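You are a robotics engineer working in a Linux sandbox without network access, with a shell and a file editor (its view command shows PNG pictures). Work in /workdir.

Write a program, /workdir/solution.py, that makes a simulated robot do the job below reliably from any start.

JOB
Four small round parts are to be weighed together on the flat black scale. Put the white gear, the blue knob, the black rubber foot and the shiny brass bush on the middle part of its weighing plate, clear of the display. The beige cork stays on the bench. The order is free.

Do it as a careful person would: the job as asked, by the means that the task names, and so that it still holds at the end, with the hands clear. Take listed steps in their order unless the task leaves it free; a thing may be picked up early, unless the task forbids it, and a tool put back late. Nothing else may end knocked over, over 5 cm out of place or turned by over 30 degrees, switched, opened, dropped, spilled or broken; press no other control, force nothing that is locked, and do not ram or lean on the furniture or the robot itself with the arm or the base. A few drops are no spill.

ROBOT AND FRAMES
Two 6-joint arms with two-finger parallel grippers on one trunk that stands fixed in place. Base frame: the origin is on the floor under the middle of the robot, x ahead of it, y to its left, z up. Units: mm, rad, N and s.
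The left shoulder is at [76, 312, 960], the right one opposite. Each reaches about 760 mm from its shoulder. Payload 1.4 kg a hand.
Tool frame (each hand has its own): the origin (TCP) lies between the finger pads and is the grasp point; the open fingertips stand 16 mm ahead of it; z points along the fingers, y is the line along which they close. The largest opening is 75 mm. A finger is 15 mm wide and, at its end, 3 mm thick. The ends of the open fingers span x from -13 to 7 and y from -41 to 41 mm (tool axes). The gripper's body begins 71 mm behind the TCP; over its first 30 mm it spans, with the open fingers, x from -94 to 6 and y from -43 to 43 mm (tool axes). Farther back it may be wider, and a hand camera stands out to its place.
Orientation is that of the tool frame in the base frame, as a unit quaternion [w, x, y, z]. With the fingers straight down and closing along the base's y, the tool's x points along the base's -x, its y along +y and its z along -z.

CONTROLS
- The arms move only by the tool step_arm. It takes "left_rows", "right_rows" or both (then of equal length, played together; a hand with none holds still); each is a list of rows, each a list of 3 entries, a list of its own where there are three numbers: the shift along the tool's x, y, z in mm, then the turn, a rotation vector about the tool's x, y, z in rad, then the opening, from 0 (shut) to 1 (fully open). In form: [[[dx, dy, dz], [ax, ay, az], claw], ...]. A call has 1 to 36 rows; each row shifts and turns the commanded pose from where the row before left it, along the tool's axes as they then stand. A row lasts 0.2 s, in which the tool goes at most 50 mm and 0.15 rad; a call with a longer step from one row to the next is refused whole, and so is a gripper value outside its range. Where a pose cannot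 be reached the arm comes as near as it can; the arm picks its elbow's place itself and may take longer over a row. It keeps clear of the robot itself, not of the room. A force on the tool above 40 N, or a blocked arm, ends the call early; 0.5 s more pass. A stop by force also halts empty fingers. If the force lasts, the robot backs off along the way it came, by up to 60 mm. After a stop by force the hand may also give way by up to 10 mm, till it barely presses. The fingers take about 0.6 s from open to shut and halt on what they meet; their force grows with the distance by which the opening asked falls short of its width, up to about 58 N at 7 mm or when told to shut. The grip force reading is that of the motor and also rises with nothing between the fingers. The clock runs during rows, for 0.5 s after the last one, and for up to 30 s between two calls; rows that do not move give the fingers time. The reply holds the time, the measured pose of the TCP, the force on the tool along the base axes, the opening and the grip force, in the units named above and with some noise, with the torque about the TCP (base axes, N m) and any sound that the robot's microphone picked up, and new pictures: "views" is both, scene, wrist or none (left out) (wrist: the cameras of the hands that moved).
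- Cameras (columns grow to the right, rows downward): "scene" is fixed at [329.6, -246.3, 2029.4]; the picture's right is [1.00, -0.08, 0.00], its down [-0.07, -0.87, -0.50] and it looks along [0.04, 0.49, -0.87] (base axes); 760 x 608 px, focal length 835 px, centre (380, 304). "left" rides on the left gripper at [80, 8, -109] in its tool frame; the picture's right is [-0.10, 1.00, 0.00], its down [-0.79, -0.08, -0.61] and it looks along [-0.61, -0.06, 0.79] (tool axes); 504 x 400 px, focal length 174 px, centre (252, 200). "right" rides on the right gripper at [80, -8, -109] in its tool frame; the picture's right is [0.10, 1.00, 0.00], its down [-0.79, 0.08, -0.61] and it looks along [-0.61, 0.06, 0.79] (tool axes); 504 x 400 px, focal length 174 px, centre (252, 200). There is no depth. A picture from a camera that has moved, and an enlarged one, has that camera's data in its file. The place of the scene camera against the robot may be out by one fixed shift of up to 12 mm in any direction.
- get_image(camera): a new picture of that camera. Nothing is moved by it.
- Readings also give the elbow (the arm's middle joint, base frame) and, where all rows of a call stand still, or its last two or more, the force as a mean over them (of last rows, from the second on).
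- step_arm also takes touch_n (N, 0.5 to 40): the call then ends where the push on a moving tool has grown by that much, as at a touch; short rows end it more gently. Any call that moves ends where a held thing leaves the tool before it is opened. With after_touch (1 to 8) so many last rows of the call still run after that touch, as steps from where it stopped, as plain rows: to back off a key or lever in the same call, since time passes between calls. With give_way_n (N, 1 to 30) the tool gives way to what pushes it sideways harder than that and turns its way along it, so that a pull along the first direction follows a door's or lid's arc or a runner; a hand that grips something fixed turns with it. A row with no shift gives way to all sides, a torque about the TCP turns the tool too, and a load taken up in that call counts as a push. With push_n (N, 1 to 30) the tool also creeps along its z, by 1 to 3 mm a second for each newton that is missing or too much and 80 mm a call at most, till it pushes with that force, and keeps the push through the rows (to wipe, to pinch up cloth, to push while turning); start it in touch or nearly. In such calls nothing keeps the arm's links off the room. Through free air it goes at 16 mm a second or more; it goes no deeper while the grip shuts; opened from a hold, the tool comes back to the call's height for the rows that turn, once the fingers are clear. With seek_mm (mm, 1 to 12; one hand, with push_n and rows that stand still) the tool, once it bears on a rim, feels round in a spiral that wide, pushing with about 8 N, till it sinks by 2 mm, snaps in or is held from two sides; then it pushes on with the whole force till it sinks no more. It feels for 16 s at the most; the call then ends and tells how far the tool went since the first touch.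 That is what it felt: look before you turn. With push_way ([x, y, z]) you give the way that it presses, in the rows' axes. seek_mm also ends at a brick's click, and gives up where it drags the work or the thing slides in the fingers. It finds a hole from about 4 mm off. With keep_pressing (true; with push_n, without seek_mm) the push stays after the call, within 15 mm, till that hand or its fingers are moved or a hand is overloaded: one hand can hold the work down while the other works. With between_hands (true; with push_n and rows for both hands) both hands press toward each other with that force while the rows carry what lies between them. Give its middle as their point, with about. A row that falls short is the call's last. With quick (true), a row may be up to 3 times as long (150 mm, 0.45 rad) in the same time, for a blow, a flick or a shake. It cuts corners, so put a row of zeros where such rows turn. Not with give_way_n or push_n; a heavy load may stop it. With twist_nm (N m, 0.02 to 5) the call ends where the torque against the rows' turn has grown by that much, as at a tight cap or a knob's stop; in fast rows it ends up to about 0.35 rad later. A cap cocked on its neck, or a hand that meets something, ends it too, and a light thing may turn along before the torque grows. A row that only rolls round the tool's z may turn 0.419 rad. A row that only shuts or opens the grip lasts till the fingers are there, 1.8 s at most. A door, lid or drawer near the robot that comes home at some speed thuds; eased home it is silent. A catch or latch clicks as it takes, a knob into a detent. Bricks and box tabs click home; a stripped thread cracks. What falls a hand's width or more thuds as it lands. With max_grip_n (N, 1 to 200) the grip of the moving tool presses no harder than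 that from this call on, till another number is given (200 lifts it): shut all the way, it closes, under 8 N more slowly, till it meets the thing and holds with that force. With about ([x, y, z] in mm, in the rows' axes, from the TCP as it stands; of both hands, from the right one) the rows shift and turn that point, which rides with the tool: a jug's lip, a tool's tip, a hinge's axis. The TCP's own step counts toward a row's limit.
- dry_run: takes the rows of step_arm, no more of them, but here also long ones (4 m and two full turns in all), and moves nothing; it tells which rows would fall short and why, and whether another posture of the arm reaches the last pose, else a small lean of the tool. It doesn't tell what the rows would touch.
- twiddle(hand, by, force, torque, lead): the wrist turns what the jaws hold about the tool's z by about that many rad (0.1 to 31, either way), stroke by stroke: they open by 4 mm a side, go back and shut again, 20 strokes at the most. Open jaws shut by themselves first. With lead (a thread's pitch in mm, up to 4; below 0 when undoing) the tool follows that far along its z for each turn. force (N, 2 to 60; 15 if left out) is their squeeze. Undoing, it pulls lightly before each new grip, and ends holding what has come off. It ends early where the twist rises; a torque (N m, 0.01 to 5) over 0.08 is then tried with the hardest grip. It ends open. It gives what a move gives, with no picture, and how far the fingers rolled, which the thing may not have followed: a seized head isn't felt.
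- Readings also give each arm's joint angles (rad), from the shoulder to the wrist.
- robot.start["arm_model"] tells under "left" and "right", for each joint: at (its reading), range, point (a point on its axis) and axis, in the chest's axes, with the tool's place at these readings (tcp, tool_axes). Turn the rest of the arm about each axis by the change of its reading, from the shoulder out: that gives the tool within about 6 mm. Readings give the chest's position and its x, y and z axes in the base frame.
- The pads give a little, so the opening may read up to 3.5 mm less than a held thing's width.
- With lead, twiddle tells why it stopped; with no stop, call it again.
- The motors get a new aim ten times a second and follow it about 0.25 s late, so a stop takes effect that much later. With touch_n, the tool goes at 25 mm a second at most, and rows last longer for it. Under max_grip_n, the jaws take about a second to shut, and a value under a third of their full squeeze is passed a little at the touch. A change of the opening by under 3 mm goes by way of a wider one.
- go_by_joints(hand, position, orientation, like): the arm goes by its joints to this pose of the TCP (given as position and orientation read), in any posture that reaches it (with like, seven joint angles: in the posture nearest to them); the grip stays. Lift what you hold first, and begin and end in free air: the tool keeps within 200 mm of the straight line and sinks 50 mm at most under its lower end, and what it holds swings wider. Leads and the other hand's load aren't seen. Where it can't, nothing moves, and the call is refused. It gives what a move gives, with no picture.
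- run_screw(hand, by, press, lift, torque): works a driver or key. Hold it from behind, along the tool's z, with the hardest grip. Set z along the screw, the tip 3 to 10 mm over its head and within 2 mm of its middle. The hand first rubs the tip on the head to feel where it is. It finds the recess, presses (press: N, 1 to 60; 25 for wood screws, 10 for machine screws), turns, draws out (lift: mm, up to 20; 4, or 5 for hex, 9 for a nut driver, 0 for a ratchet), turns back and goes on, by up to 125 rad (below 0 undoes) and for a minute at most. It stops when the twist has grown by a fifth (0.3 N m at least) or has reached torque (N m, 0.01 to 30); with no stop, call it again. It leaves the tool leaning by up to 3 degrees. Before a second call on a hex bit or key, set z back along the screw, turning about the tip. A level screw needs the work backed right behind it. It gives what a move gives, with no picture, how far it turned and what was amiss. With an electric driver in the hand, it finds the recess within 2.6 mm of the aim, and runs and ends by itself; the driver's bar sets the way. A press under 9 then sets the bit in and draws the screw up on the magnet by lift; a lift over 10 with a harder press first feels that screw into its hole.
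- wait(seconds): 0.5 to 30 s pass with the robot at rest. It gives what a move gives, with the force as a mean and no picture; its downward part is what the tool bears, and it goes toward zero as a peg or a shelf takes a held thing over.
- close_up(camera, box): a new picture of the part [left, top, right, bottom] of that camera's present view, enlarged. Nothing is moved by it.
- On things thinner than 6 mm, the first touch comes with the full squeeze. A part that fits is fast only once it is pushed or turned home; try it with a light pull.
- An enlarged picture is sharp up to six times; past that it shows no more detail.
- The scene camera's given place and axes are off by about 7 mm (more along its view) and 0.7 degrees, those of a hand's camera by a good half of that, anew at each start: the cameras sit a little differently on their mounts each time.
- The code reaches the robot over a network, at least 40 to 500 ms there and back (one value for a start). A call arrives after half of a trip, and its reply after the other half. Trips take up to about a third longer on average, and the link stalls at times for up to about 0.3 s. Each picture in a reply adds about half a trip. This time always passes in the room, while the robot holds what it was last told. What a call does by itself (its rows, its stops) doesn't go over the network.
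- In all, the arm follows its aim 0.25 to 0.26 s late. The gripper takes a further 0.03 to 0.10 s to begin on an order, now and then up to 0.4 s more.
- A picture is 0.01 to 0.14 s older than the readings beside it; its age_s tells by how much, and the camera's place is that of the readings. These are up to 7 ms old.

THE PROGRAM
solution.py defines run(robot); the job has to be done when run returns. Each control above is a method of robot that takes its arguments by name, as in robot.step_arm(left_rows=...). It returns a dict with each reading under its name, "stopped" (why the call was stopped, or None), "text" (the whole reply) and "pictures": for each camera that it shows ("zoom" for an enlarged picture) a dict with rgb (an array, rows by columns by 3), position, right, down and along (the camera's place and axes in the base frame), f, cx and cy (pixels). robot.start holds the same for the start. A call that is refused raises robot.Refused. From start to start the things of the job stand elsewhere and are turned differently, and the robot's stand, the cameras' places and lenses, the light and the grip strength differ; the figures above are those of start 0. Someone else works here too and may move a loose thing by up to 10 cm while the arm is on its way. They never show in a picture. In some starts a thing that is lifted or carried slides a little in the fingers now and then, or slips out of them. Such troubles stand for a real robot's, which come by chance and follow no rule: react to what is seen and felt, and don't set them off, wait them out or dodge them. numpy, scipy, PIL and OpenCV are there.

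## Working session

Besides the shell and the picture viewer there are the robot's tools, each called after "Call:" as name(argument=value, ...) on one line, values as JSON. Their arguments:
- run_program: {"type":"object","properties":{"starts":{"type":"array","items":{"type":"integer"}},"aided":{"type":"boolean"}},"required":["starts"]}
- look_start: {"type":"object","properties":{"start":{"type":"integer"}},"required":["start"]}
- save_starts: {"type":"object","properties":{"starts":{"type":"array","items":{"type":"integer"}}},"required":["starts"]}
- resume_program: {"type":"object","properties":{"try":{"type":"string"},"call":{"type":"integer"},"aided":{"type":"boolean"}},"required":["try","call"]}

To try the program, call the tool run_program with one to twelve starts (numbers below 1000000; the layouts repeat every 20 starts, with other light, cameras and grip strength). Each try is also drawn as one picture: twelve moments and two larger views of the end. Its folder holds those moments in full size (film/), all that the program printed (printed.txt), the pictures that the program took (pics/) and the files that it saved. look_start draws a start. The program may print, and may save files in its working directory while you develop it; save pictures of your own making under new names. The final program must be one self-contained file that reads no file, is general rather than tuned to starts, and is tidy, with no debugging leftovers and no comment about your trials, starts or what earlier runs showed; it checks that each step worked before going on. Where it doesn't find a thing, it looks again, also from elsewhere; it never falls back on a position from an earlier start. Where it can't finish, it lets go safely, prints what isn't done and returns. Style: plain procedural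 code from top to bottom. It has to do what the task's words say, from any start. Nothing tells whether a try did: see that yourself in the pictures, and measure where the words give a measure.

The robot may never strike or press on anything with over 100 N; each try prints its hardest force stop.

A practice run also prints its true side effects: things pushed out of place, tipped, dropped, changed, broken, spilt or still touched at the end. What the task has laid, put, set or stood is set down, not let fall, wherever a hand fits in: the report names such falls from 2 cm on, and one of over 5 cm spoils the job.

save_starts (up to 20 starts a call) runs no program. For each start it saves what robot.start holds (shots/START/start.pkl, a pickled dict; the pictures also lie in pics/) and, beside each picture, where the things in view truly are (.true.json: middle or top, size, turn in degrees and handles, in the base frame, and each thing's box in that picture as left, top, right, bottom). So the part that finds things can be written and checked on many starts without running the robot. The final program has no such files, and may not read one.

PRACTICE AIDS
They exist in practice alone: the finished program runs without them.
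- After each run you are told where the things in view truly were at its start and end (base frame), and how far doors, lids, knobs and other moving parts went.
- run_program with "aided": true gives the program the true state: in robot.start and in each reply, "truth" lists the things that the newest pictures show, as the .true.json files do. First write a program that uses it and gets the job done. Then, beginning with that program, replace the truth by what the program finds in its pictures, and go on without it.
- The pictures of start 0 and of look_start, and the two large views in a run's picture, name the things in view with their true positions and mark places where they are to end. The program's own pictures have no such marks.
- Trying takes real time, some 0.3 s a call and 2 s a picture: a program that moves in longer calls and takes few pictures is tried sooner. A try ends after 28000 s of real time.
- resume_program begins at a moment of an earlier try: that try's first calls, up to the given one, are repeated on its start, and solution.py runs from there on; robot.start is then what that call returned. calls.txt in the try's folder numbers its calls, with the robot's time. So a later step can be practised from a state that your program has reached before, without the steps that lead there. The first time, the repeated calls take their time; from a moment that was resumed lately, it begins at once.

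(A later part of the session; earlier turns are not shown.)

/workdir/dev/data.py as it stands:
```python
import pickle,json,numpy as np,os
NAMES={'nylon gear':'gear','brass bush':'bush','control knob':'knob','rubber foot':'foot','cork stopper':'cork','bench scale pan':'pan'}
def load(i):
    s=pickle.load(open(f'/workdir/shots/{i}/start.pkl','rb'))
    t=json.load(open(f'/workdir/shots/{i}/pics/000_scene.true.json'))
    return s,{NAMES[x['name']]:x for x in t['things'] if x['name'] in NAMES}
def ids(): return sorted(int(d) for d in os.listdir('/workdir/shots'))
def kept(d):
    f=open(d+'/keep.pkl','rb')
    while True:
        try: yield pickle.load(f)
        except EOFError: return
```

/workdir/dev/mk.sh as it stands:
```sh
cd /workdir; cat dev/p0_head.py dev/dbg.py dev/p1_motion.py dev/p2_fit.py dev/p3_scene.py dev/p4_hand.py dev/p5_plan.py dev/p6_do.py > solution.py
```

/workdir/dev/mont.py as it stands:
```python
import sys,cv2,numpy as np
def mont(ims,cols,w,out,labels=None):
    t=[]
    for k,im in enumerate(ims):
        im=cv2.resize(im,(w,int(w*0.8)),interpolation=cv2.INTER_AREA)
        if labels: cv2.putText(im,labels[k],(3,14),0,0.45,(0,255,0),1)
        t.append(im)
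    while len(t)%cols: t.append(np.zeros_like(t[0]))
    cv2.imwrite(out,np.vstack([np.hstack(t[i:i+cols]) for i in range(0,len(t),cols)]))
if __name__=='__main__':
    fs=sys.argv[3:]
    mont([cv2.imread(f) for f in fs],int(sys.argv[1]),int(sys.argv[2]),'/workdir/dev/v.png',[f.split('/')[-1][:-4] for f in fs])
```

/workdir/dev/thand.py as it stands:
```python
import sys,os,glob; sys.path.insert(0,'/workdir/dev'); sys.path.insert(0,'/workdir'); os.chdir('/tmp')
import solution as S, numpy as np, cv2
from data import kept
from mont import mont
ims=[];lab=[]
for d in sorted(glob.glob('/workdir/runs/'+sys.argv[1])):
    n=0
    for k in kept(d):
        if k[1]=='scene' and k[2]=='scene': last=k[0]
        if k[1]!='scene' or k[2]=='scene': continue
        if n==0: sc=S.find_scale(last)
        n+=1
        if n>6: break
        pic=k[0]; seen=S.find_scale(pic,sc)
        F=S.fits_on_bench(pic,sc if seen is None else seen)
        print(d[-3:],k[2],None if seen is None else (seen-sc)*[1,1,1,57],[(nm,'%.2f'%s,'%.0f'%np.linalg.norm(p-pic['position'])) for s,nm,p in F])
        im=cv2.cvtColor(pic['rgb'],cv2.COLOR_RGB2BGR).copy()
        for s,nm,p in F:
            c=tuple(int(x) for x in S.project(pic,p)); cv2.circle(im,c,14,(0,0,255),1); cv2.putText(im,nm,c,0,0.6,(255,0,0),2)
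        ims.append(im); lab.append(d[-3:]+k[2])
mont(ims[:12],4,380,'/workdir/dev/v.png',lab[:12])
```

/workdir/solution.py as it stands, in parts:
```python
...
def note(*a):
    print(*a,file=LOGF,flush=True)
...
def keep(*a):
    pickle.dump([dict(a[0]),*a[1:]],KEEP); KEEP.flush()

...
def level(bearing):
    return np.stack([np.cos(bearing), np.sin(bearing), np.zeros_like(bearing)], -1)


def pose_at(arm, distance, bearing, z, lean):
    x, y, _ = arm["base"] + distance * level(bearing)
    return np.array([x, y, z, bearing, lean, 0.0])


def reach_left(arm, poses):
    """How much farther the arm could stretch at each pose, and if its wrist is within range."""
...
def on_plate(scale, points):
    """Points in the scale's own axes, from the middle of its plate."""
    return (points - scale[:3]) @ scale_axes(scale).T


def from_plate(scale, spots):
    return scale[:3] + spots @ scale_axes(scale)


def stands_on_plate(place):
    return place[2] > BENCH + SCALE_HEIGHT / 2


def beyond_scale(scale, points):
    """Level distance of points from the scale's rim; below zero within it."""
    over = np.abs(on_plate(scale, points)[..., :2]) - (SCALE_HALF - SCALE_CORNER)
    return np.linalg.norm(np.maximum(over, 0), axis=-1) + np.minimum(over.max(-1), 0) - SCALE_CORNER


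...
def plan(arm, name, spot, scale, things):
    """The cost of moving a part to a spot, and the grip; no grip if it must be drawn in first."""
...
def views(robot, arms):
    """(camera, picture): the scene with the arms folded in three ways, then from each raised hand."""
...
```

Call:
run_program(starts=[23,4,17,8,10], aided=true)

```text
start 23: the program ran to its end; ended at 513 s after 241 calls; force stops 0; side effects: none; picture: runs/026_start23/film.png
truly, at the start (base frame, mm): nylon gear middle [577.0, 406.0, 926.0], turned 113.0 degrees; bench scale pan top [578.0, 175.0, 938.0], turned -90.0 degrees; brass bush middle [422.0, 175.0, 929.0], turned -39.0 degrees; control knob middle [660.0, 336.0, 929.0], turned -96.0 degrees; rubber foot middle [415.0, 282.0, 927.0], turned 98.0 degrees; bench scale tare button middle [474.0, 120.0, 939.0], slid to -0.0 (shut 0.0, open 2.0); bench scale middle [560.0, 175.0, 929.0], turned -90.0 degrees; printer start button middle [310.0, 646.0, 967.0], slid to -0.0 (shut 0.0, open 3.0); printer door middle [186.0, 643.0, 1170.0], turned to 0.0 degrees (shut 0.0, open 115.0); printer heater dial middle [50.0, 641.0, 956.0], turned to 0.0 degrees (shut 0.0, open 90.0); cork stopper middle [600.0, -5.0, 931.0], turned -90.0 degrees
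truly, at the end (base frame, mm): nylon gear middle [545.0, 206.0, 944.0], turned 67.0 degrees; bench scale pan top [578.0, 173.0, 938.0], turned -90.0 degrees; brass bush middle [617.0, 203.0, 947.0], turned -52.0 degrees; control knob middle [607.0, 150.0, 947.0], turned -130.0 degrees; rubber foot middle [551.0, 146.0, 945.0], turned -61.0 degrees; bench scale tare button middle [474.0, 118.0, 939.0], slid to -0.0 (shut 0.0, open 2.0); bench scale middle [560.0, 173.0, 929.0], turned -90.0 degrees; printer start button middle [310.0, 646.0, 967.0], slid to -0.0 (shut 0.0, open 3.0); printer door middle [186.0, 643.0, 1170.0], turned to 0.0 degrees (shut 0.0, open 115.0); printer heater dial middle [50.0, 641.0, 956.0], turned to 0.0 degrees (shut 0.0, open 90.0)
truly, parts that move: bench scale tare button slides from 0 (shut) to 2 (open) mm: -0 at the start, -0 to -0 on the way, -0 at the end; printer start button slides from 0 (shut) to 3 (open) mm: -0 at the start, -0 to -0 on the way, -0 at the end; printer door turns from 0 (shut) to 115 (open) degrees: 0 at the start, 0 to 0 on the way, 0 at the end; printer heater dial turns from 0 (shut) to 90 (open) degrees: 0 at the start, 0 to 0 on the way, 0 at the end
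The knob slipped out of the fingers.
The foot slipped out of the fingers.
The bush slipped out of the fingers.
The gear slipped out of the fingers.
The gear is 17 mm within the middle of the plate.
The knob is 26 mm within the middle of the plate.
The foot is 24 mm within the middle of the plate.
The bush is 23 mm within the middle of the plate.

start 4: the program ran to its end; ended at 594 s after 274 calls; force stops 0; side effects: none; picture: runs/026_start4/film.png
truly, at the start (base frame, mm): nylon gear middle [402.0, 457.0, 926.0], turned 1.0 degrees; bench scale pan top [609.0, 230.0, 938.0], turned -90.0 degrees; brass bush middle [375.0, 102.0, 929.0], turned 145.0 degrees; control knob middle [634.0, 387.0, 929.0], turned -78.0 degrees; rubber foot middle [568.0, 369.0, 927.0], turned -93.0 degrees; printer door middle [186.0, 743.0, 1170.0], turned to 0.0 degrees (shut 0.0, open 115.0); printer start button middle [310.0, 746.0, 967.0], slid to -0.0 (shut 0.0, open 3.0); build plate middle [180.0, 951.0, 1018.0], slid to -0.0 (shut 0.0, open 200.0); filament printer middle [219.0, 940.0, 1171.0], turned 0.0 degrees
truly, at the end (base frame, mm): nylon gear middle [590.0, 257.0, 944.0], turned 0.0 degrees; bench scale pan top [609.0, 230.0, 938.0], turned -90.0 degrees; brass bush middle [579.0, 198.0, 947.0], turned 108.0 degrees; control knob middle [649.0, 202.0, 947.0], turned -68.0 degrees; rubber foot middle [642.0, 264.0, 945.0], turned -92.0 degrees; bench scale tare button middle [505.0, 175.0, 939.0], slid to -0.0 (shut 0.0, open 2.0); bench scale middle [591.0, 230.0, 929.0], turned -90.0 degrees
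truly, parts that move: printer door turns from 0 (shut) to 115 (open) degrees: 0 at the start, 0 to 0 on the way, 0 at the end; printer start button slides from 0 (shut) to 3 (open) mm: -0 at the start, -0 to -0 on the way, -0 at the end; build plate slides from 0 (shut) to 200 (open) mm: -0 at the start, -0 to -0 on the way, -0 at the end; bench scale tare button slides from 0 (shut) to 2 (open) mm: -0 at the start, -0 to -0 on the way, -0 at the end
The knob slipped out of the fingers.
The foot slipped out of the fingers.
The gear slipped out of the fingers.
The bush slipped out of the fingers.
The gear is 25 mm within the middle of the plate.
The knob is 13 mm within the middle of the plate.
The foot is 20 mm within the middle of the plate.
The bush is 27 mm within the middle of the plate.

start 17: the program ran to its end; ended at 794 s after 393 calls; force stops 0; side effects: none; picture: runs/026_start17/film.png
truly, at the start (base frame, mm): nylon gear middle [494.0, 390.0, 926.0], turned -77.0 degrees; bench scale pan top [678.0, 163.0, 938.0], turned -90.0 degrees; brass bush middle [467.0, 21.0, 929.0], turned -126.0 degrees; control knob middle [706.0, 318.0, 929.0], turned 130.0 degrees; rubber foot middle [604.0, 312.0, 927.0], turned 28.0 degrees; printer door middle [286.0, 743.0, 1170.0], turned to 0.0 degrees (shut 0.0, open 115.0); printer start button middle [410.0, 746.0, 967.0], slid to -0.0 (shut 0.0, open 3.0); filament printer middle [319.0, 940.0, 1171.0], turned 0.0 degrees
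truly, at the end (base frame, mm): nylon gear middle [650.0, 191.0, 944.0], turned 108.0 degrees; bench scale pan top [678.0, 163.0, 938.0], turned -90.0 degrees; brass bush middle [643.0, 118.0, 947.0], turned 165.0 degrees; control knob middle [688.0, 142.0, 947.0], turned 136.0 degrees; rubber foot middle [701.0, 198.0, 945.0], turned 43.0 degrees; bench scale tare button middle [574.0, 108.0, 939.0], slid to -0.0 (shut 0.0, open 2.0); bench scale middle [660.0, 163.0, 929.0], turned -90.0 degrees
truly, parts that move: printer door turns from 0 (shut) to 115 (open) degrees: 0 at the start, 0 to 0 on the way, 0 at the end; printer start button slides from 0 (shut) to 3 (open) mm: -0 at the start, -0 to -0 on the way, -0 at the end; bench scale tare button slides from 0 (shut) to 2 (open) mm: -0 at the start, -0 to -0 on the way, -0 at the end
The foot slipped out of the fingers.
The gear slipped out of the fingers.
The bush slipped out of the fingers.
The foot doesn't show where it did from higher up.
The grip missed the foot.
The grip missed the foot.
The knob slipped out of the fingers.
The gear is 22 mm within the middle of the plate.
The knob is 33 mm within the middle of the plate.
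The foot is 20 mm within the middle of the plate.
The bush is 16 mm within the middle of the plate.

start 8: the program ran to its end; ended at 566 s after 280 calls; force stops 0; side effects: none; picture: runs/026_start8/film.png
truly, at the start (base frame, mm): nylon gear middle [526.0, 256.0, 926.0], turned -103.0 degrees; bench scale pan top [578.0, -50.0, 938.0], turned -90.0 degrees; brass bush middle [513.0, -162.0, 929.0], turned -81.0 degrees; control knob middle [636.0, 269.0, 929.0], turned 178.0 degrees; rubber foot middle [519.0, 126.0, 927.0], turned -26.0 degrees; bench scale tare button middle [474.0, -105.0, 939.0], slid to -0.0 (shut 0.0, open 2.0); cork stopper middle [600.0, -230.0, 931.0], turned -90.0 degrees; bench scale middle [560.0, -50.0, 929.0], turned -90.0 degrees
truly, at the end (base frame, mm): nylon gear middle [600.0, -26.0, 944.0], turned -143.0 degrees; bench scale pan top [578.0, -50.0, 938.0], turned -90.0 degrees; brass bush middle [604.0, -92.0, 947.0], turned -69.0 degrees; control knob middle [545.0, -19.0, 947.0], turned -127.0 degrees; rubber foot middle [552.0, -78.0, 945.0], turned 20.0 degrees; bench scale tare button middle [474.0, -105.0, 939.0], slid to -0.0 (shut 0.0, open 2.0); cork stopper middle [600.0, -230.0, 931.0], turned -90.0 degrees; bench scale middle [560.0, -50.0, 929.0], turned -90.0 degrees
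truly, parts that move: bench scale tare button slides from 0 (shut) to 2 (open) mm: -0 at the start, -0 to -0 on the way, -0 at the end; front case latch turns from 0 (shut) to 80 (open) degrees: 0 at the start, 0 to 0 on the way, 0 at the end; printer door turns from 0 (shut) to 115 (open) degrees: 0 at the start, 0 to 0 on the way, 0 at the end
The gear slipped out of the fingers.
The knob slipped out of the fingers.
The bush slipped out of the fingers.
The foot slipped out of the fingers.
The gear is 27 mm within the middle of the plate.
The knob is 21 mm within the middle of the plate.
The foot is 26 mm within the middle of the plate.
The bush is 22 mm within the middle of the plate.

start 10: the program ran to its end; ended at 508 s after 278 calls; force stops 0; side effects: none; picture: runs/026_start10/film.png
truly, at the start (base frame, mm): nylon gear middle [382.0, 384.0, 926.0], turned -129.0 degrees; bench scale pan top [578.0, 209.0, 938.0], turned -90.0 degrees; brass bush middle [379.0, 136.0, 929.0], turned -111.0 degrees; control knob middle [624.0, 362.0, 929.0], turned -40.0 degrees; rubber foot middle [348.0, 300.0, 927.0], turned 15.0 degrees; bench scale tare button middle [474.0, 154.0, 939.0], slid to -0.0 (shut 0.0, open 2.0); bench scale middle [560.0, 209.0, 929.0], turned -90.0 degrees; printer start button middle [310.0, 646.0, 967.0], slid to -0.0 (shut 0.0, open 3.0); printer door middle [186.0, 643.0, 1170.0], turned to 0.0 degrees (shut 0.0, open 115.0); cork stopper middle [600.0, 29.0, 931.0], turned -90.0 degrees
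truly, at the end (base frame, mm): nylon gear middle [559.0, 200.0, 944.0], turned 7.0 degrees; bench scale pan top [578.0, 209.0, 938.0], turned -90.0 degrees; brass bush middle [617.0, 241.0, 947.0], turned -128.0 degrees; control knob middle [609.0, 184.0, 947.0], turned -57.0 degrees; rubber foot middle [533.0, 253.0, 945.0], turned 10.0 degrees; bench scale tare button middle [474.0, 154.0, 939.0], slid to -0.0 (shut 0.0, open 2.0); bench scale middle [560.0, 209.0, 929.0], turned -90.0 degrees; printer start button middle [310.0, 646.0, 967.0], slid to -0.0 (shut 0.0, open 3.0); printer door middle [186.0, 643.0, 1170.0], turned to 0.0 degrees (shut 0.0, open 115.0)
truly, parts that move: bench scale tare button slides from 0 (shut) to 2 (open) mm: -0 at the start, -0 to -0 on the way, -0 at the end; printer start button slides from 0 (shut) to 3 (open) mm: -0 at the start, -0 to -0 on the way, -0 at the end; printer door turns from 0 (shut) to 115 (open) degrees: 0 at the start, 0 to 0 on the way, 0 at the end
The knob slipped out of the fingers.
The foot slipped out of the fingers.
The bush slipped out of the fingers.
The gear slipped out of the fingers.
The gear is 29 mm within the middle of the plate.
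The knob is 26 mm within the middle of the plate.
The foot is 9 mm within the middle of the plate.
The bush is 25 mm within the middle of the plate.
```

```bash
cd /workdir && cat > dev/x_moved.py <<'E'

_take, _put, _run = take, put_on_scale, run
MOVED = set(); PUTS = []
def take(robot, arm, name, grip, spot, scale, things):
    rng = np.random.default_rng(int(abs(robot.start['left_position'][0]*10))+len(MOVED))
    if name not in MOVED:
        MOVED.add(name)
        for _ in range(200):
            d = rng.uniform(15, 90) * level(rng.uniform(0, 6.3))
            t = dict(things); t[name] = things[name] + d
            if beyond_scale(scale, t[name]) > 35 and t[name][0] > 340:
                c, g = plan(arm, name, spot, scale, t)
                if g is not None and c < 2:
                    note('STAGED move', name, d); return _take(robot, arm, name, g, spot, scale, t)
    return _take(robot, arm, name, grip, spot, scale, things)
def put_on_scale(robot, arm, name, taken, spot, scale, things):
    PUTS.append(name)
    rng = np.random.default_rng(int(abs(robot.start['left_position'][0]*10))+len(PUTS))
    if len(PUTS) in (1, 3):
        old = scale + [*(rng.uniform(30, 100) * level(rng.uniform(1.5, 4.8))), rng.uniform(-.3, .3)]
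        things = {o: from_plate(old, on_plate(scale, p)) if stands_on_plate(p) else p for o, p in things.items()}
        note('STAGED scale', old - scale); scale = old
    return _put(robot, arm, name, taken, spot, scale, things)
def run(robot):
    global new_arm
    arms = {name: new_arm(robot, name) for name in ("left", "right")}
    new_arm = lambda robot, name: arms[name]
    for camera, picture in views(robot, list(arms.values())): keep(picture, "scene", camera)
    _run(robot)
    for camera, picture in views(robot, list(arms.values())): keep(picture, "scene2", camera)
E
sh dev/mk.sh; cat dev/x_moved.py >> solution.py
```

```text
(no output)
```

Call:
run_program(starts=[40,41,53,47], aided=true)

```text
start 40: the program ran to its end; ended at 500 s after 229 calls; force stops 0; side effects: none; picture: runs/027_start40/film.png
truly, at the start (base frame, mm): nylon gear middle [510.0, 442.0, 926.0], turned 119.0 degrees; bench scale pan top [578.0, 277.0, 938.0], turned -90.0 degrees; brass bush middle [343.0, 137.0, 929.0], turned 43.0 degrees; control knob middle [667.0, 499.0, 929.0], turned -158.0 degrees; rubber foot middle [372.0, 228.0, 927.0], turned 135.0 degrees; bench scale tare button middle [474.0, 222.0, 939.0], slid to -0.0 (shut 0.0, open 2.0); bench scale middle [560.0, 277.0, 929.0], turned -90.0 degrees; cork stopper middle [600.0, 97.0, 931.0], turned -90.0 degrees
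truly, at the end (base frame, mm): nylon gear middle [611.0, 258.0, 944.0], turned 124.0 degrees; bench scale pan top [578.0, 277.0, 938.0], turned -90.0 degrees; brass bush middle [343.0, 137.0, 929.0], turned 43.0 degrees; control knob middle [667.0, 499.0, 929.0], turned -158.0 degrees; rubber foot middle [608.0, 309.0, 945.0], turned 150.0 degrees; bench scale tare button middle [474.0, 222.0, 939.0], slid to -0.0 (shut 0.0, open 2.0); bench scale middle [560.0, 277.0, 929.0], turned -90.0 degrees; cork stopper middle [600.0, 97.0, 931.0], turned -90.0 degrees
truly, parts that move: bench scale tare button slides from 0 (shut) to 2 (open) mm: -0 at the start, -0 to -0 on the way, -0 at the end; printer start button slides from 0 (shut) to 3 (open) mm: -0 at the start, -0 to -0 on the way, -0 at the end; printer door turns from 0 (shut) to 115 (open) degrees: 0 at the start, 0 to 0 on the way, 0 at the end; printer heater dial turns from 0 (shut) to 90 (open) degrees: 0 at the start, 0 to 0 on the way, 0 at the end
The left arm stopped early: out of reach
The left arm stopped early: out of reach
The left arm stopped early: out of reach
The right arm stopped early: out of reach
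The right arm stopped early: out of reach
The right arm stopped early: out of reach
The knob isn't where it was seen.
The gear isn't where it was seen.
The scale has been moved.
The gear is 20 mm within the middle of the plate.
Not done: the knob isn't on the middle of the plate.
The foot is 23 mm within the middle of the plate.
Not done: the bush isn't on the middle of the plate.
The left arm stopped early: out of reach
The left arm stopped early: out of reach
The left arm stopped early: out of reach
The right arm stopped early: out of reach
The right arm stopped early: out of reach
The right arm stopped early: out of reach

start 41: the program ran to its end; ended at 424 s after 220 calls; force stops 0; side effects: none; picture: runs/027_start41/film.png
truly, at the start (base frame, mm): nylon gear middle [395.0, 205.0, 926.0], turned -90.0 degrees; bench scale pan top [578.0, -18.0, 938.0], turned -90.0 degrees; brass bush middle [429.0, -183.0, 929.0], turned 174.0 degrees; control knob middle [613.0, 119.0, 929.0], turned -153.0 degrees; rubber foot middle [492.0, 149.0, 927.0], turned 23.0 degrees; printer door middle [186.0, 643.0, 1170.0], turned to 0.0 degrees (shut 0.0, open 115.0); bench scale middle [560.0, -18.0, 929.0], turned -90.0 degrees; bench scale tare button middle [474.0, -73.0, 939.0], slid to -0.0 (shut 0.0, open 2.0)
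truly, at the end (base frame, mm): nylon gear middle [625.0, 22.0, 944.0], turned -103.0 degrees; bench scale pan top [578.0, -18.0, 938.0], turned -90.0 degrees; brass bush middle [612.0, -37.0, 947.0], turned -179.0 degrees; control knob middle [550.0, 10.0, 947.0], turned -166.0 degrees; rubber foot middle [552.0, -48.0, 945.0], turned 37.0 degrees; bench scale tare button middle [474.0, -73.0, 939.0], slid to -0.0 (shut 0.0, open 2.0); printer door middle [186.0, 643.0, 1170.0], turned to 0.0 degrees (shut 0.0, open 115.0); cork stopper middle [600.0, -198.0, 931.0], turned -90.0 degrees; bench scale middle [560.0, -18.0, 929.0], turned -90.0 degrees
truly, parts that move: printer door turns from 0 (shut) to 115 (open) degrees: 0 at the start, 0 to 0 on the way, 0 at the end; bench scale tare button slides from 0 (shut) to 2 (open) mm: -0 at the start, -0 to -0 on the way, -0 at the end; build plate slides from 0 (shut) to 200 (open) mm: -0 at the start, -0 to -0 on the way, -0 at the end; printer start button slides from 0 (shut) to 3 (open) mm: -0 at the start, -0 to -0 on the way, -0 at the end; front case latch turns from 0 (shut) to 80 (open) degrees: 0 at the start, 0 to 0 on the way, 0 at the end
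The left arm stopped early: out of reach
The left arm stopped early: out of reach
The left arm stopped early: out of reach
The right arm stopped early: out of reach
The right arm stopped early: out of reach
The right arm stopped early: out of reach
The scale has been moved.
The bush isn't where it was seen.
The grip missed the foot.
The scale has been moved.
The gear is 4 mm within the middle of the plate.
The knob is 25 mm within the middle of the plate.
The foot is 23 mm within the middle of the plate.
The bush is 28 mm within the middle of the plate.
The left arm stopped early: out of reach
The left arm stopped early: out of reach
The left arm stopped early: out of reach
The right arm stopped early: out of reach
The right arm stopped early: out of reach
The right arm stopped early: out of reach

start 53: the program ran to its end; ended at 575 s after 283 calls; force stops 0; side effects: none; picture: runs/027_start53/film.png
truly, at the start (base frame, mm): nylon gear middle [292.0, 643.0, 926.0], turned -37.0 degrees; bench scale pan top [511.0, 589.0, 938.0], turned -45.0 degrees; brass bush middle [432.0, 339.0, 929.0], turned -53.0 degrees; control knob middle [426.0, 881.0, 929.0], turned 91.0 degrees; rubber foot middle [296.0, 535.0, 927.0], turned -149.0 degrees; printer start button middle [-96.0, 817.0, 967.0], slid to -0.0 (shut 0.0, open 3.0); printer heater dial middle [-276.0, 630.0, 956.0], turned to 0.0 degrees (shut 0.0, open 90.0); bench scale tare button middle [477.0, 477.0, 939.0], slid to -0.0 (shut 0.0, open 2.0); bench scale middle [499.0, 576.0, 929.0], turned -45.0 degrees; printer door middle [-182.0, 728.0, 1170.0], turned to 0.0 degrees (shut 0.0, open 115.0)
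truly, at the end (base frame, mm): nylon gear middle [550.0, 596.0, 944.0], turned -37.0 degrees; bench scale pan top [511.0, 589.0, 938.0], turned -45.0 degrees; brass bush middle [506.0, 548.0, 947.0], turned -31.0 degrees; control knob middle [478.0, 592.0, 947.0], turned 69.0 degrees; rubber foot middle [508.0, 637.0, 945.0], turned -158.0 degrees; bench scale tare button middle [477.0, 477.0, 939.0], slid to -0.0 (shut 0.0, open 2.0); bench scale middle [499.0, 576.0, 929.0], turned -45.0 degrees
truly, parts that move: printer start button slides from 0 (shut) to 3 (open) mm: -0 at the start, -0 to -0 on the way, -0 at the end; printer heater dial turns from 0 (shut) to 90 (open) degrees: 0 at the start, 0 to 0 on the way, 0 at the end; bench scale tare button slides from 0 (shut) to 2 (open) mm: -0 at the start, -0 to -0 on the way, -0 at the end; printer door turns from 0 (shut) to 115 (open) degrees: 0 at the start, 0 to 0 on the way, 0 at the end
The left arm stopped early: out of reach
The left arm stopped early: out of reach
The left arm stopped early: out of reach
The right arm stopped early: out of reach
The right arm stopped early: out of reach
The right arm stopped early: out of reach
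The foot isn't where it was seen.
The gear isn't where it was seen.
The foot isn't where it was seen.
The bush isn't where it was seen.
The gear isn't where it was seen.
The scale has been moved.
The scale has been moved.
The gear is 20 mm within the middle of the plate.
The knob is 30 mm within the middle of the plate.
The foot is 20 mm within the middle of the plate.
The bush is 29 mm within the middle of the plate.
The left arm stopped early: out of reach
The left arm stopped early: out of reach
The left arm stopped early: out of reach
The right arm stopped early: out of reach
The right arm stopped early: out of reach
The right arm stopped early: out of reach

start 47: the program ran to its end; ended at 571 s after 268 calls; force stops 0; side effects: none; picture: runs/027_start47/film.png
truly, at the start (base frame, mm): nylon gear middle [410.0, 244.0, 926.0], turned -121.0 degrees; bench scale pan top [578.0, 8.0, 938.0], turned -90.0 degrees; brass bush middle [376.0, 110.0, 929.0], turned -72.0 degrees; control knob middle [650.0, 272.0, 929.0], turned -59.0 degrees; rubber foot middle [452.0, 139.0, 927.0], turned -1.0 degrees; bench scale tare button middle [474.0, -47.0, 939.0], slid to -0.0 (shut 0.0, open 2.0); bench scale middle [560.0, 8.0, 929.0], turned -90.0 degrees
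truly, at the end (base frame, mm): nylon gear middle [621.0, 45.0, 944.0], turned -135.0 degrees; bench scale pan top [578.0, 8.0, 938.0], turned -90.0 degrees; brass bush middle [544.0, -30.0, 947.0], turned -76.0 degrees; control knob middle [555.0, 37.0, 947.0], turned -85.0 degrees; rubber foot middle [594.0, -9.0, 945.0], turned -9.0 degrees; bench scale tare button middle [474.0, -47.0, 939.0], slid to -0.0 (shut 0.0, open 2.0); cork stopper middle [600.0, -172.0, 931.0], turned -90.0 degrees; bench scale middle [560.0, 8.0, 929.0], turned -90.0 degrees
truly, parts that move: bench scale tare button slides from 0 (shut) to 2 (open) mm: -0 at the start, -0 to -0 on the way, -0 at the end
The left arm stopped early: out of reach
The left arm stopped early: out of reach
The left arm stopped early: out of reach
The right arm stopped early: out of reach
The right arm stopped early: out of reach
The right arm stopped early: out of reach
The bush isn't where it was seen.
The scale has been moved.
The knob isn't where it was seen.
The foot isn't where it was seen.
The bush isn't where it was seen.
The knob isn't where it was seen.
The foot isn't where it was seen.
The bush isn't where it was seen.
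The knob isn't where it was seen.
The foot isn't where it was seen.
The bush isn't where it was seen.
The knob isn't where it was seen.
The foot isn't where it was seen.
The bush isn't where it was seen.
The scale has been moved.
The gear is 10 mm within the middle of the plate.
The knob is 25 mm within the middle of the plate.
The foot is 37 mm within the middle of the plate.
The bush is 22 mm within the middle of the plate.
The left arm stopped early: out of reach
The left arm stopped early: out of reach
The left arm stopped early: out of reach
The right arm stopped early: out of reach
The right arm stopped early: out of reach
The right arm stopped early: out of reach
```

```bash
cd /workdir && for d in runs/027_*; do echo == $d; grep -A1 "STAGED move" $d/log.txt | grep -v "^--" | paste - - | cut -c8-130; grep "STAGED scale\|scale now\|placed" $d/log.txt | grep -A3 STAGED | grep -v "^--" | cut -c1-50 | paste - - - -; done; python3 dev/thand.py '027_*' | tr -d "'"
```

```text
== runs/027_start40
move foot [-35.4 -25.8   0. ]	look foot 0.98 False [383.1 217.1 942.2] [25.  38.5 12.2]
move bush [ 28.3 -33.8   0. ]	look bush 0.71 True [390.1  76.2 881. ] [-29.2 -42.5 -61.2]
move knob [-29.4  57.    0. ]	look knob 0.42 True [668.2 517.1 933.5] [16.8 -8.8 52.5]
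move gear [23.6 82.8  0. ]	look gear 0.47 False [543.7 469.2 905.5] [ -4.8 -26.5  24.6]
STAGED scale [-21.1 -53.1   0.    0. ]	scale now [21.5 54.1  0.  -0. ]	scale now [-0.2  0.5  0.  -0. ]	placed foot error [4.3 5.  0.4] margin 23.24999999
== runs/027_start41
move gear [-10.7 -11.3   0. ]	look gear 0.9 False [398.4 201.2 928.7] [  7.1 -10.5  -1.3]
move bush [56.5 45.7  0. ]	look bush 0.0 False [ 490.5 -122.3  930. ] [-0. -0.  0.]
move foot [ 64.7 -44.5   0. ]	look foot 0.52 True [574.9  99.9 957.2] [  4.8 -13.6  29.5]
move knob [-41.2   5.1   0. ]	look knob 0.97 False [615.3 112.9 929.7] [ 25.6   2.2 -20.1]
STAGED scale [-23.6  80.4   0.    0.2]	scale now [ 23.6 -80.4   0.   -0.2]	scale now [-0.1  0.1  0.   0. ]	placed gear error [-17.4 -13.8   3.4] margin 3.999
STAGED scale [  5.6 -71.2   0.   -0.1]	scale now [-5.5 71.8  0.   0.1]	scale now [-0.1 -0.7  0.   0. ]	placed knob error [ 1.1 -0.2 -2.3] margin 25.25000
== runs/027_start47
move bush [  7.4 -84.9   0. ]	look bush 0.64 True [359.8  86.8 958.9] [-25.6  66.6  28.9]
move gear [-10.7 -11.3   0. ]	look gear 0.89 False [413.3 244.3 921.9] [12.  17.6 -8.1]
move foot [56.5 45.7  0. ]	look foot 0.64 True [534.8 143.  956.8] [ 15.1 -55.9  35.4]
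move knob [13.3 46.4  0. ]	look knob 0.65 True [712.8 266.6 879. ] [ 25.6  -7.6 -77.8]
STAGED scale [-27.7 -12.7   0.    0.2]	scale now [27.9 12.6  0.  -0.2]	scale now [-0.5  0.4  0.   0. ]	placed gear error [ -7.1 -10.2   1.7] margin 10.24
STAGED scale [-34.  -58.9   0.    0.2]	scale now [33.7 58.9  0.  -0.2]	scale now [ 0.4  0.1  0.  -0. ]	placed bush error [ 0.7  1.1 -0.5] margin 22.25
== runs/027_start53
move foot [ 60. -25.   0.]	look foot 0.3 False [357.9 544.7 970.7] [ 0.4 18.1 40.7]
move bush [-21.6 -76.3   0. ]	look bush 0.99 False [440.8 330.7 933.7] [30.4 55.   3.7]
move gear [65.9 13.6  0. ]	look gear 0.13 False [419.9 708.5 894.1] [ 27.5 -20.1 -39.6]
move knob [-19.7 -17.7   0. ]	look knob 0.98 False [359.9 802.5 945.5] [28.7 18.4 -0.4]
STAGED scale [-69.9 -56.8   0.    0.2]	scale now [69.8 57.1  0.  -0.2]	scale now [-0.3  0.1  0.   0. ]	placed foot error [ 3.7  0.8 -0.2] margin 19.49999
STAGED scale [-64.6   3.8   0.   -0.2]	scale now [64.2 -3.3  0.   0.2]	scale now [-0.2  0.2  0.   0. ]	placed bush error [ 6.8 -2.1 -2.6] margin 27.99999
t40 left [29.3 -5.5  0.  -1.8] [(foot, 0.95, 308), (bush, 0.88, 306), (gear, 0.65, 480)]
t40 left [31.2 -4.7  0.  -1.8] [(foot, 0.95, 305), (bush, 0.88, 303), (gear, 0.71, 477)]
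t40 left [27.6 -0.   0.  -2.1] [(knob, 0.73, 666), (cork, 0.68, 544), (foot, 0.95, 301), (bush, 0.87, 300), (gear, 0.68, 472), (gear, 0.68, 468)]
t40 right [ 91.6 124.2   0.    4.6] []
t40 right [ 78.4 133.8   0.   18.8] []
t40 right [ 69.7 122.9   0.    4.6] []
t41 left [ 18.3 -24.7   0.    0. ] [(gear, 0.84, 319)]
t41 left [ 20.1 -22.6   0.    0.3] [(gear, 0.81, 317)]
t41 left [ 23.  -15.2   0.   -1. ] []
t41 right [-16.7 -21.1   0.    0.1] [(foot, 0.74, 553), (foot, 0.69, 553), (bush, 0.92, 336)]
t41 right [-28.5 -42.7   0.   -3.1] [(foot, 0.73, 552), (foot, 0.77, 552), (bush, 0.91, 334)]
t41 right [-29.8 -39.4   0.   -1.2] [(foot, 0.71, 552), (bush, 0.91, 333)]
t47 left [ -7.9 -11.    0.   -0.7] [(bush, 0.94, 322), (gear, 0.85, 322), (knob, 0.72, 504), (knob, 0.80, 503), (knob, 0.78, 503), (foot, 0.94, 360)]
t47 left [-6.  -7.2  0.  -1. ] [(bush, 0.93, 320), (gear, 0.86, 320), (knob, 0.75, 501), (knob, 0.81, 500), (knob, 0.80, 500), (foot, 0.95, 359)]
t47 left [-6.7 -8.6  0.  -1.9] [(bush, 0.94, 319), (foot, 0.95, 356), (gear, 0.85, 316)]
t47 right [20.3 51.9  0.  86.8] [(foot, 0.94, 617), (foot, 0.90, 612)]
t47 right [21.3 66.9  0.  87.2] [(foot, 0.94, 613), (foot, 0.86, 608)]
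t47 right [44.1 57.3  0.   4.4] [(foot, 0.94, 613), (foot, 0.92, 608)]
t53 left None [(bush, 0.95, 344)]
t53 left None [(bush, 0.93, 341)]
t53 left None [(bush, 0.93, 338)]
t53 right None []
t53 right None []
t53 right None []
```

View /workdir/dev/v.png

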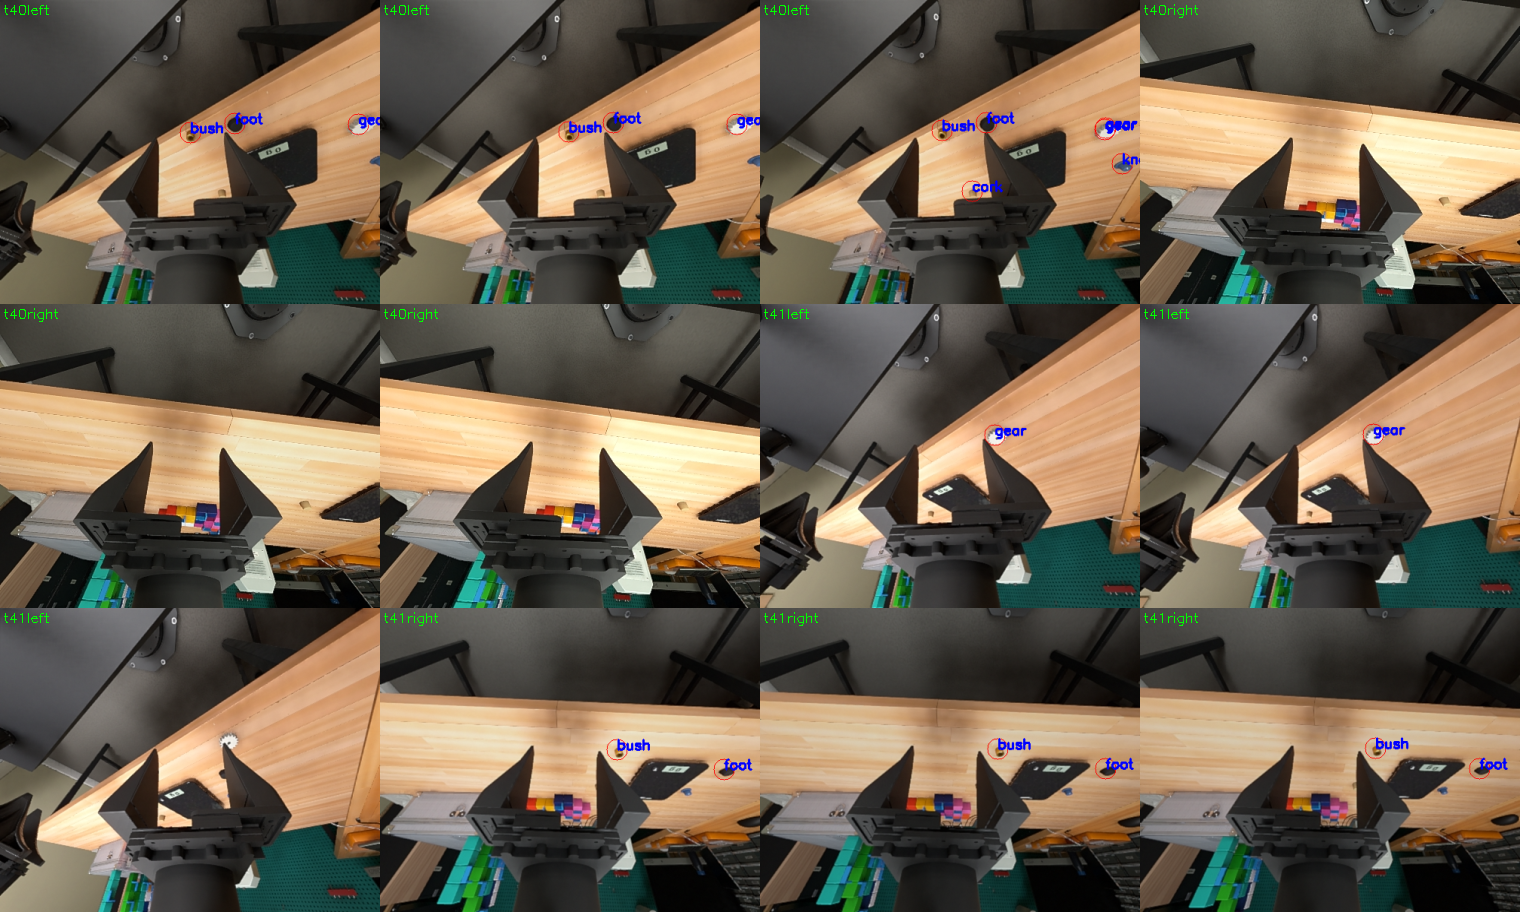

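```bash
cd /workdir && grep -v "^survey\|^$" runs/027_start40/log.txt | tail -8 | sed 's/array//g' | cut -c1-160; python3 - <<'E'
import sys,os; sys.path.insert(0,'/workdir'); os.chdir('/tmp')
import solution as S, numpy as np
arm=dict(base=np.array([60,300,960.]))
for d in (330,400,430):
  for h in (110,130,150,180):
    print(d,h,[(l,int(S.reach_left(arm,S.pose_at(arm,d,0.,920+h,l))[0]),bool(S.reach_left(arm,S.pose_at(arm,d,0.,920+h,l))[1])) for l in (0.1,0.26,0.4)])
E
```

```text
[('knob', 'left', 20.28, ([-12.,  30.,   0.])), ('bush', 'left', 0.13, ([-12., -30.,   0.]))]
look bush 0.97 False [351.8 124.8 933.3] [ -1.  -31.5 -17.5]
[('knob', 'left', 0.97, ([-12., -30.,   0.])), ('bush', 'left', 0.13, ([-12.,  30.,   0.]))]
look knob 0.89 False [671.5 515.3 950.7] [ 0.7 31.5 17.4]
[('knob', 'left', 20.28, ([-12.,  30.,   0.])), ('bush', 'left', 0.13, ([-12., -30.,   0.]))]
look bush 0.97 False [351.1 125.2 933.8] [ -1.4 -31.1 -16.9]
[('knob', 'left', 0.96, ([-9.,  6.,  0.]))]
look knob 0.9 False [671.1 515.1 950.9] [ 1.  30.8 17.1]
330 110 [(0.1, 61, False), (0.26, 88, True), (0.4, 114, True)]
330 130 [(0.1, 47, False), (0.26, 73, True), (0.4, 99, True)]
330 150 [(0.1, 32, False), (0.26, 58, True), (0.4, 83, True)]
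330 180 [(0.1, 10, False), (0.26, 34, False), (0.4, 58, True)]
400 110 [(0.1, 8, False), (0.26, 38, True), (0.4, 66, True)]
400 130 [(0.1, -4, False), (0.26, 24, False), (0.4, 52, True)]
400 150 [(0.1, -17, False), (0.26, 11, False), (0.4, 38, True)]
400 180 [(0.1, -37, False), (0.26, -10, False), (0.4, 16, False)]
430 110 [(0.1, -15, False), (0.26, 15, False), (0.4, 44, True)]
430 130 [(0.1, -27, False), (0.26, 2, False), (0.4, 31, True)]
430 150 [(0.1, -40, False), (0.26, -10, False), (0.4, 17, True)]
430 180 [(0.1, -59, False), (0.26, -31, False), (0.4, -4, False)]
```

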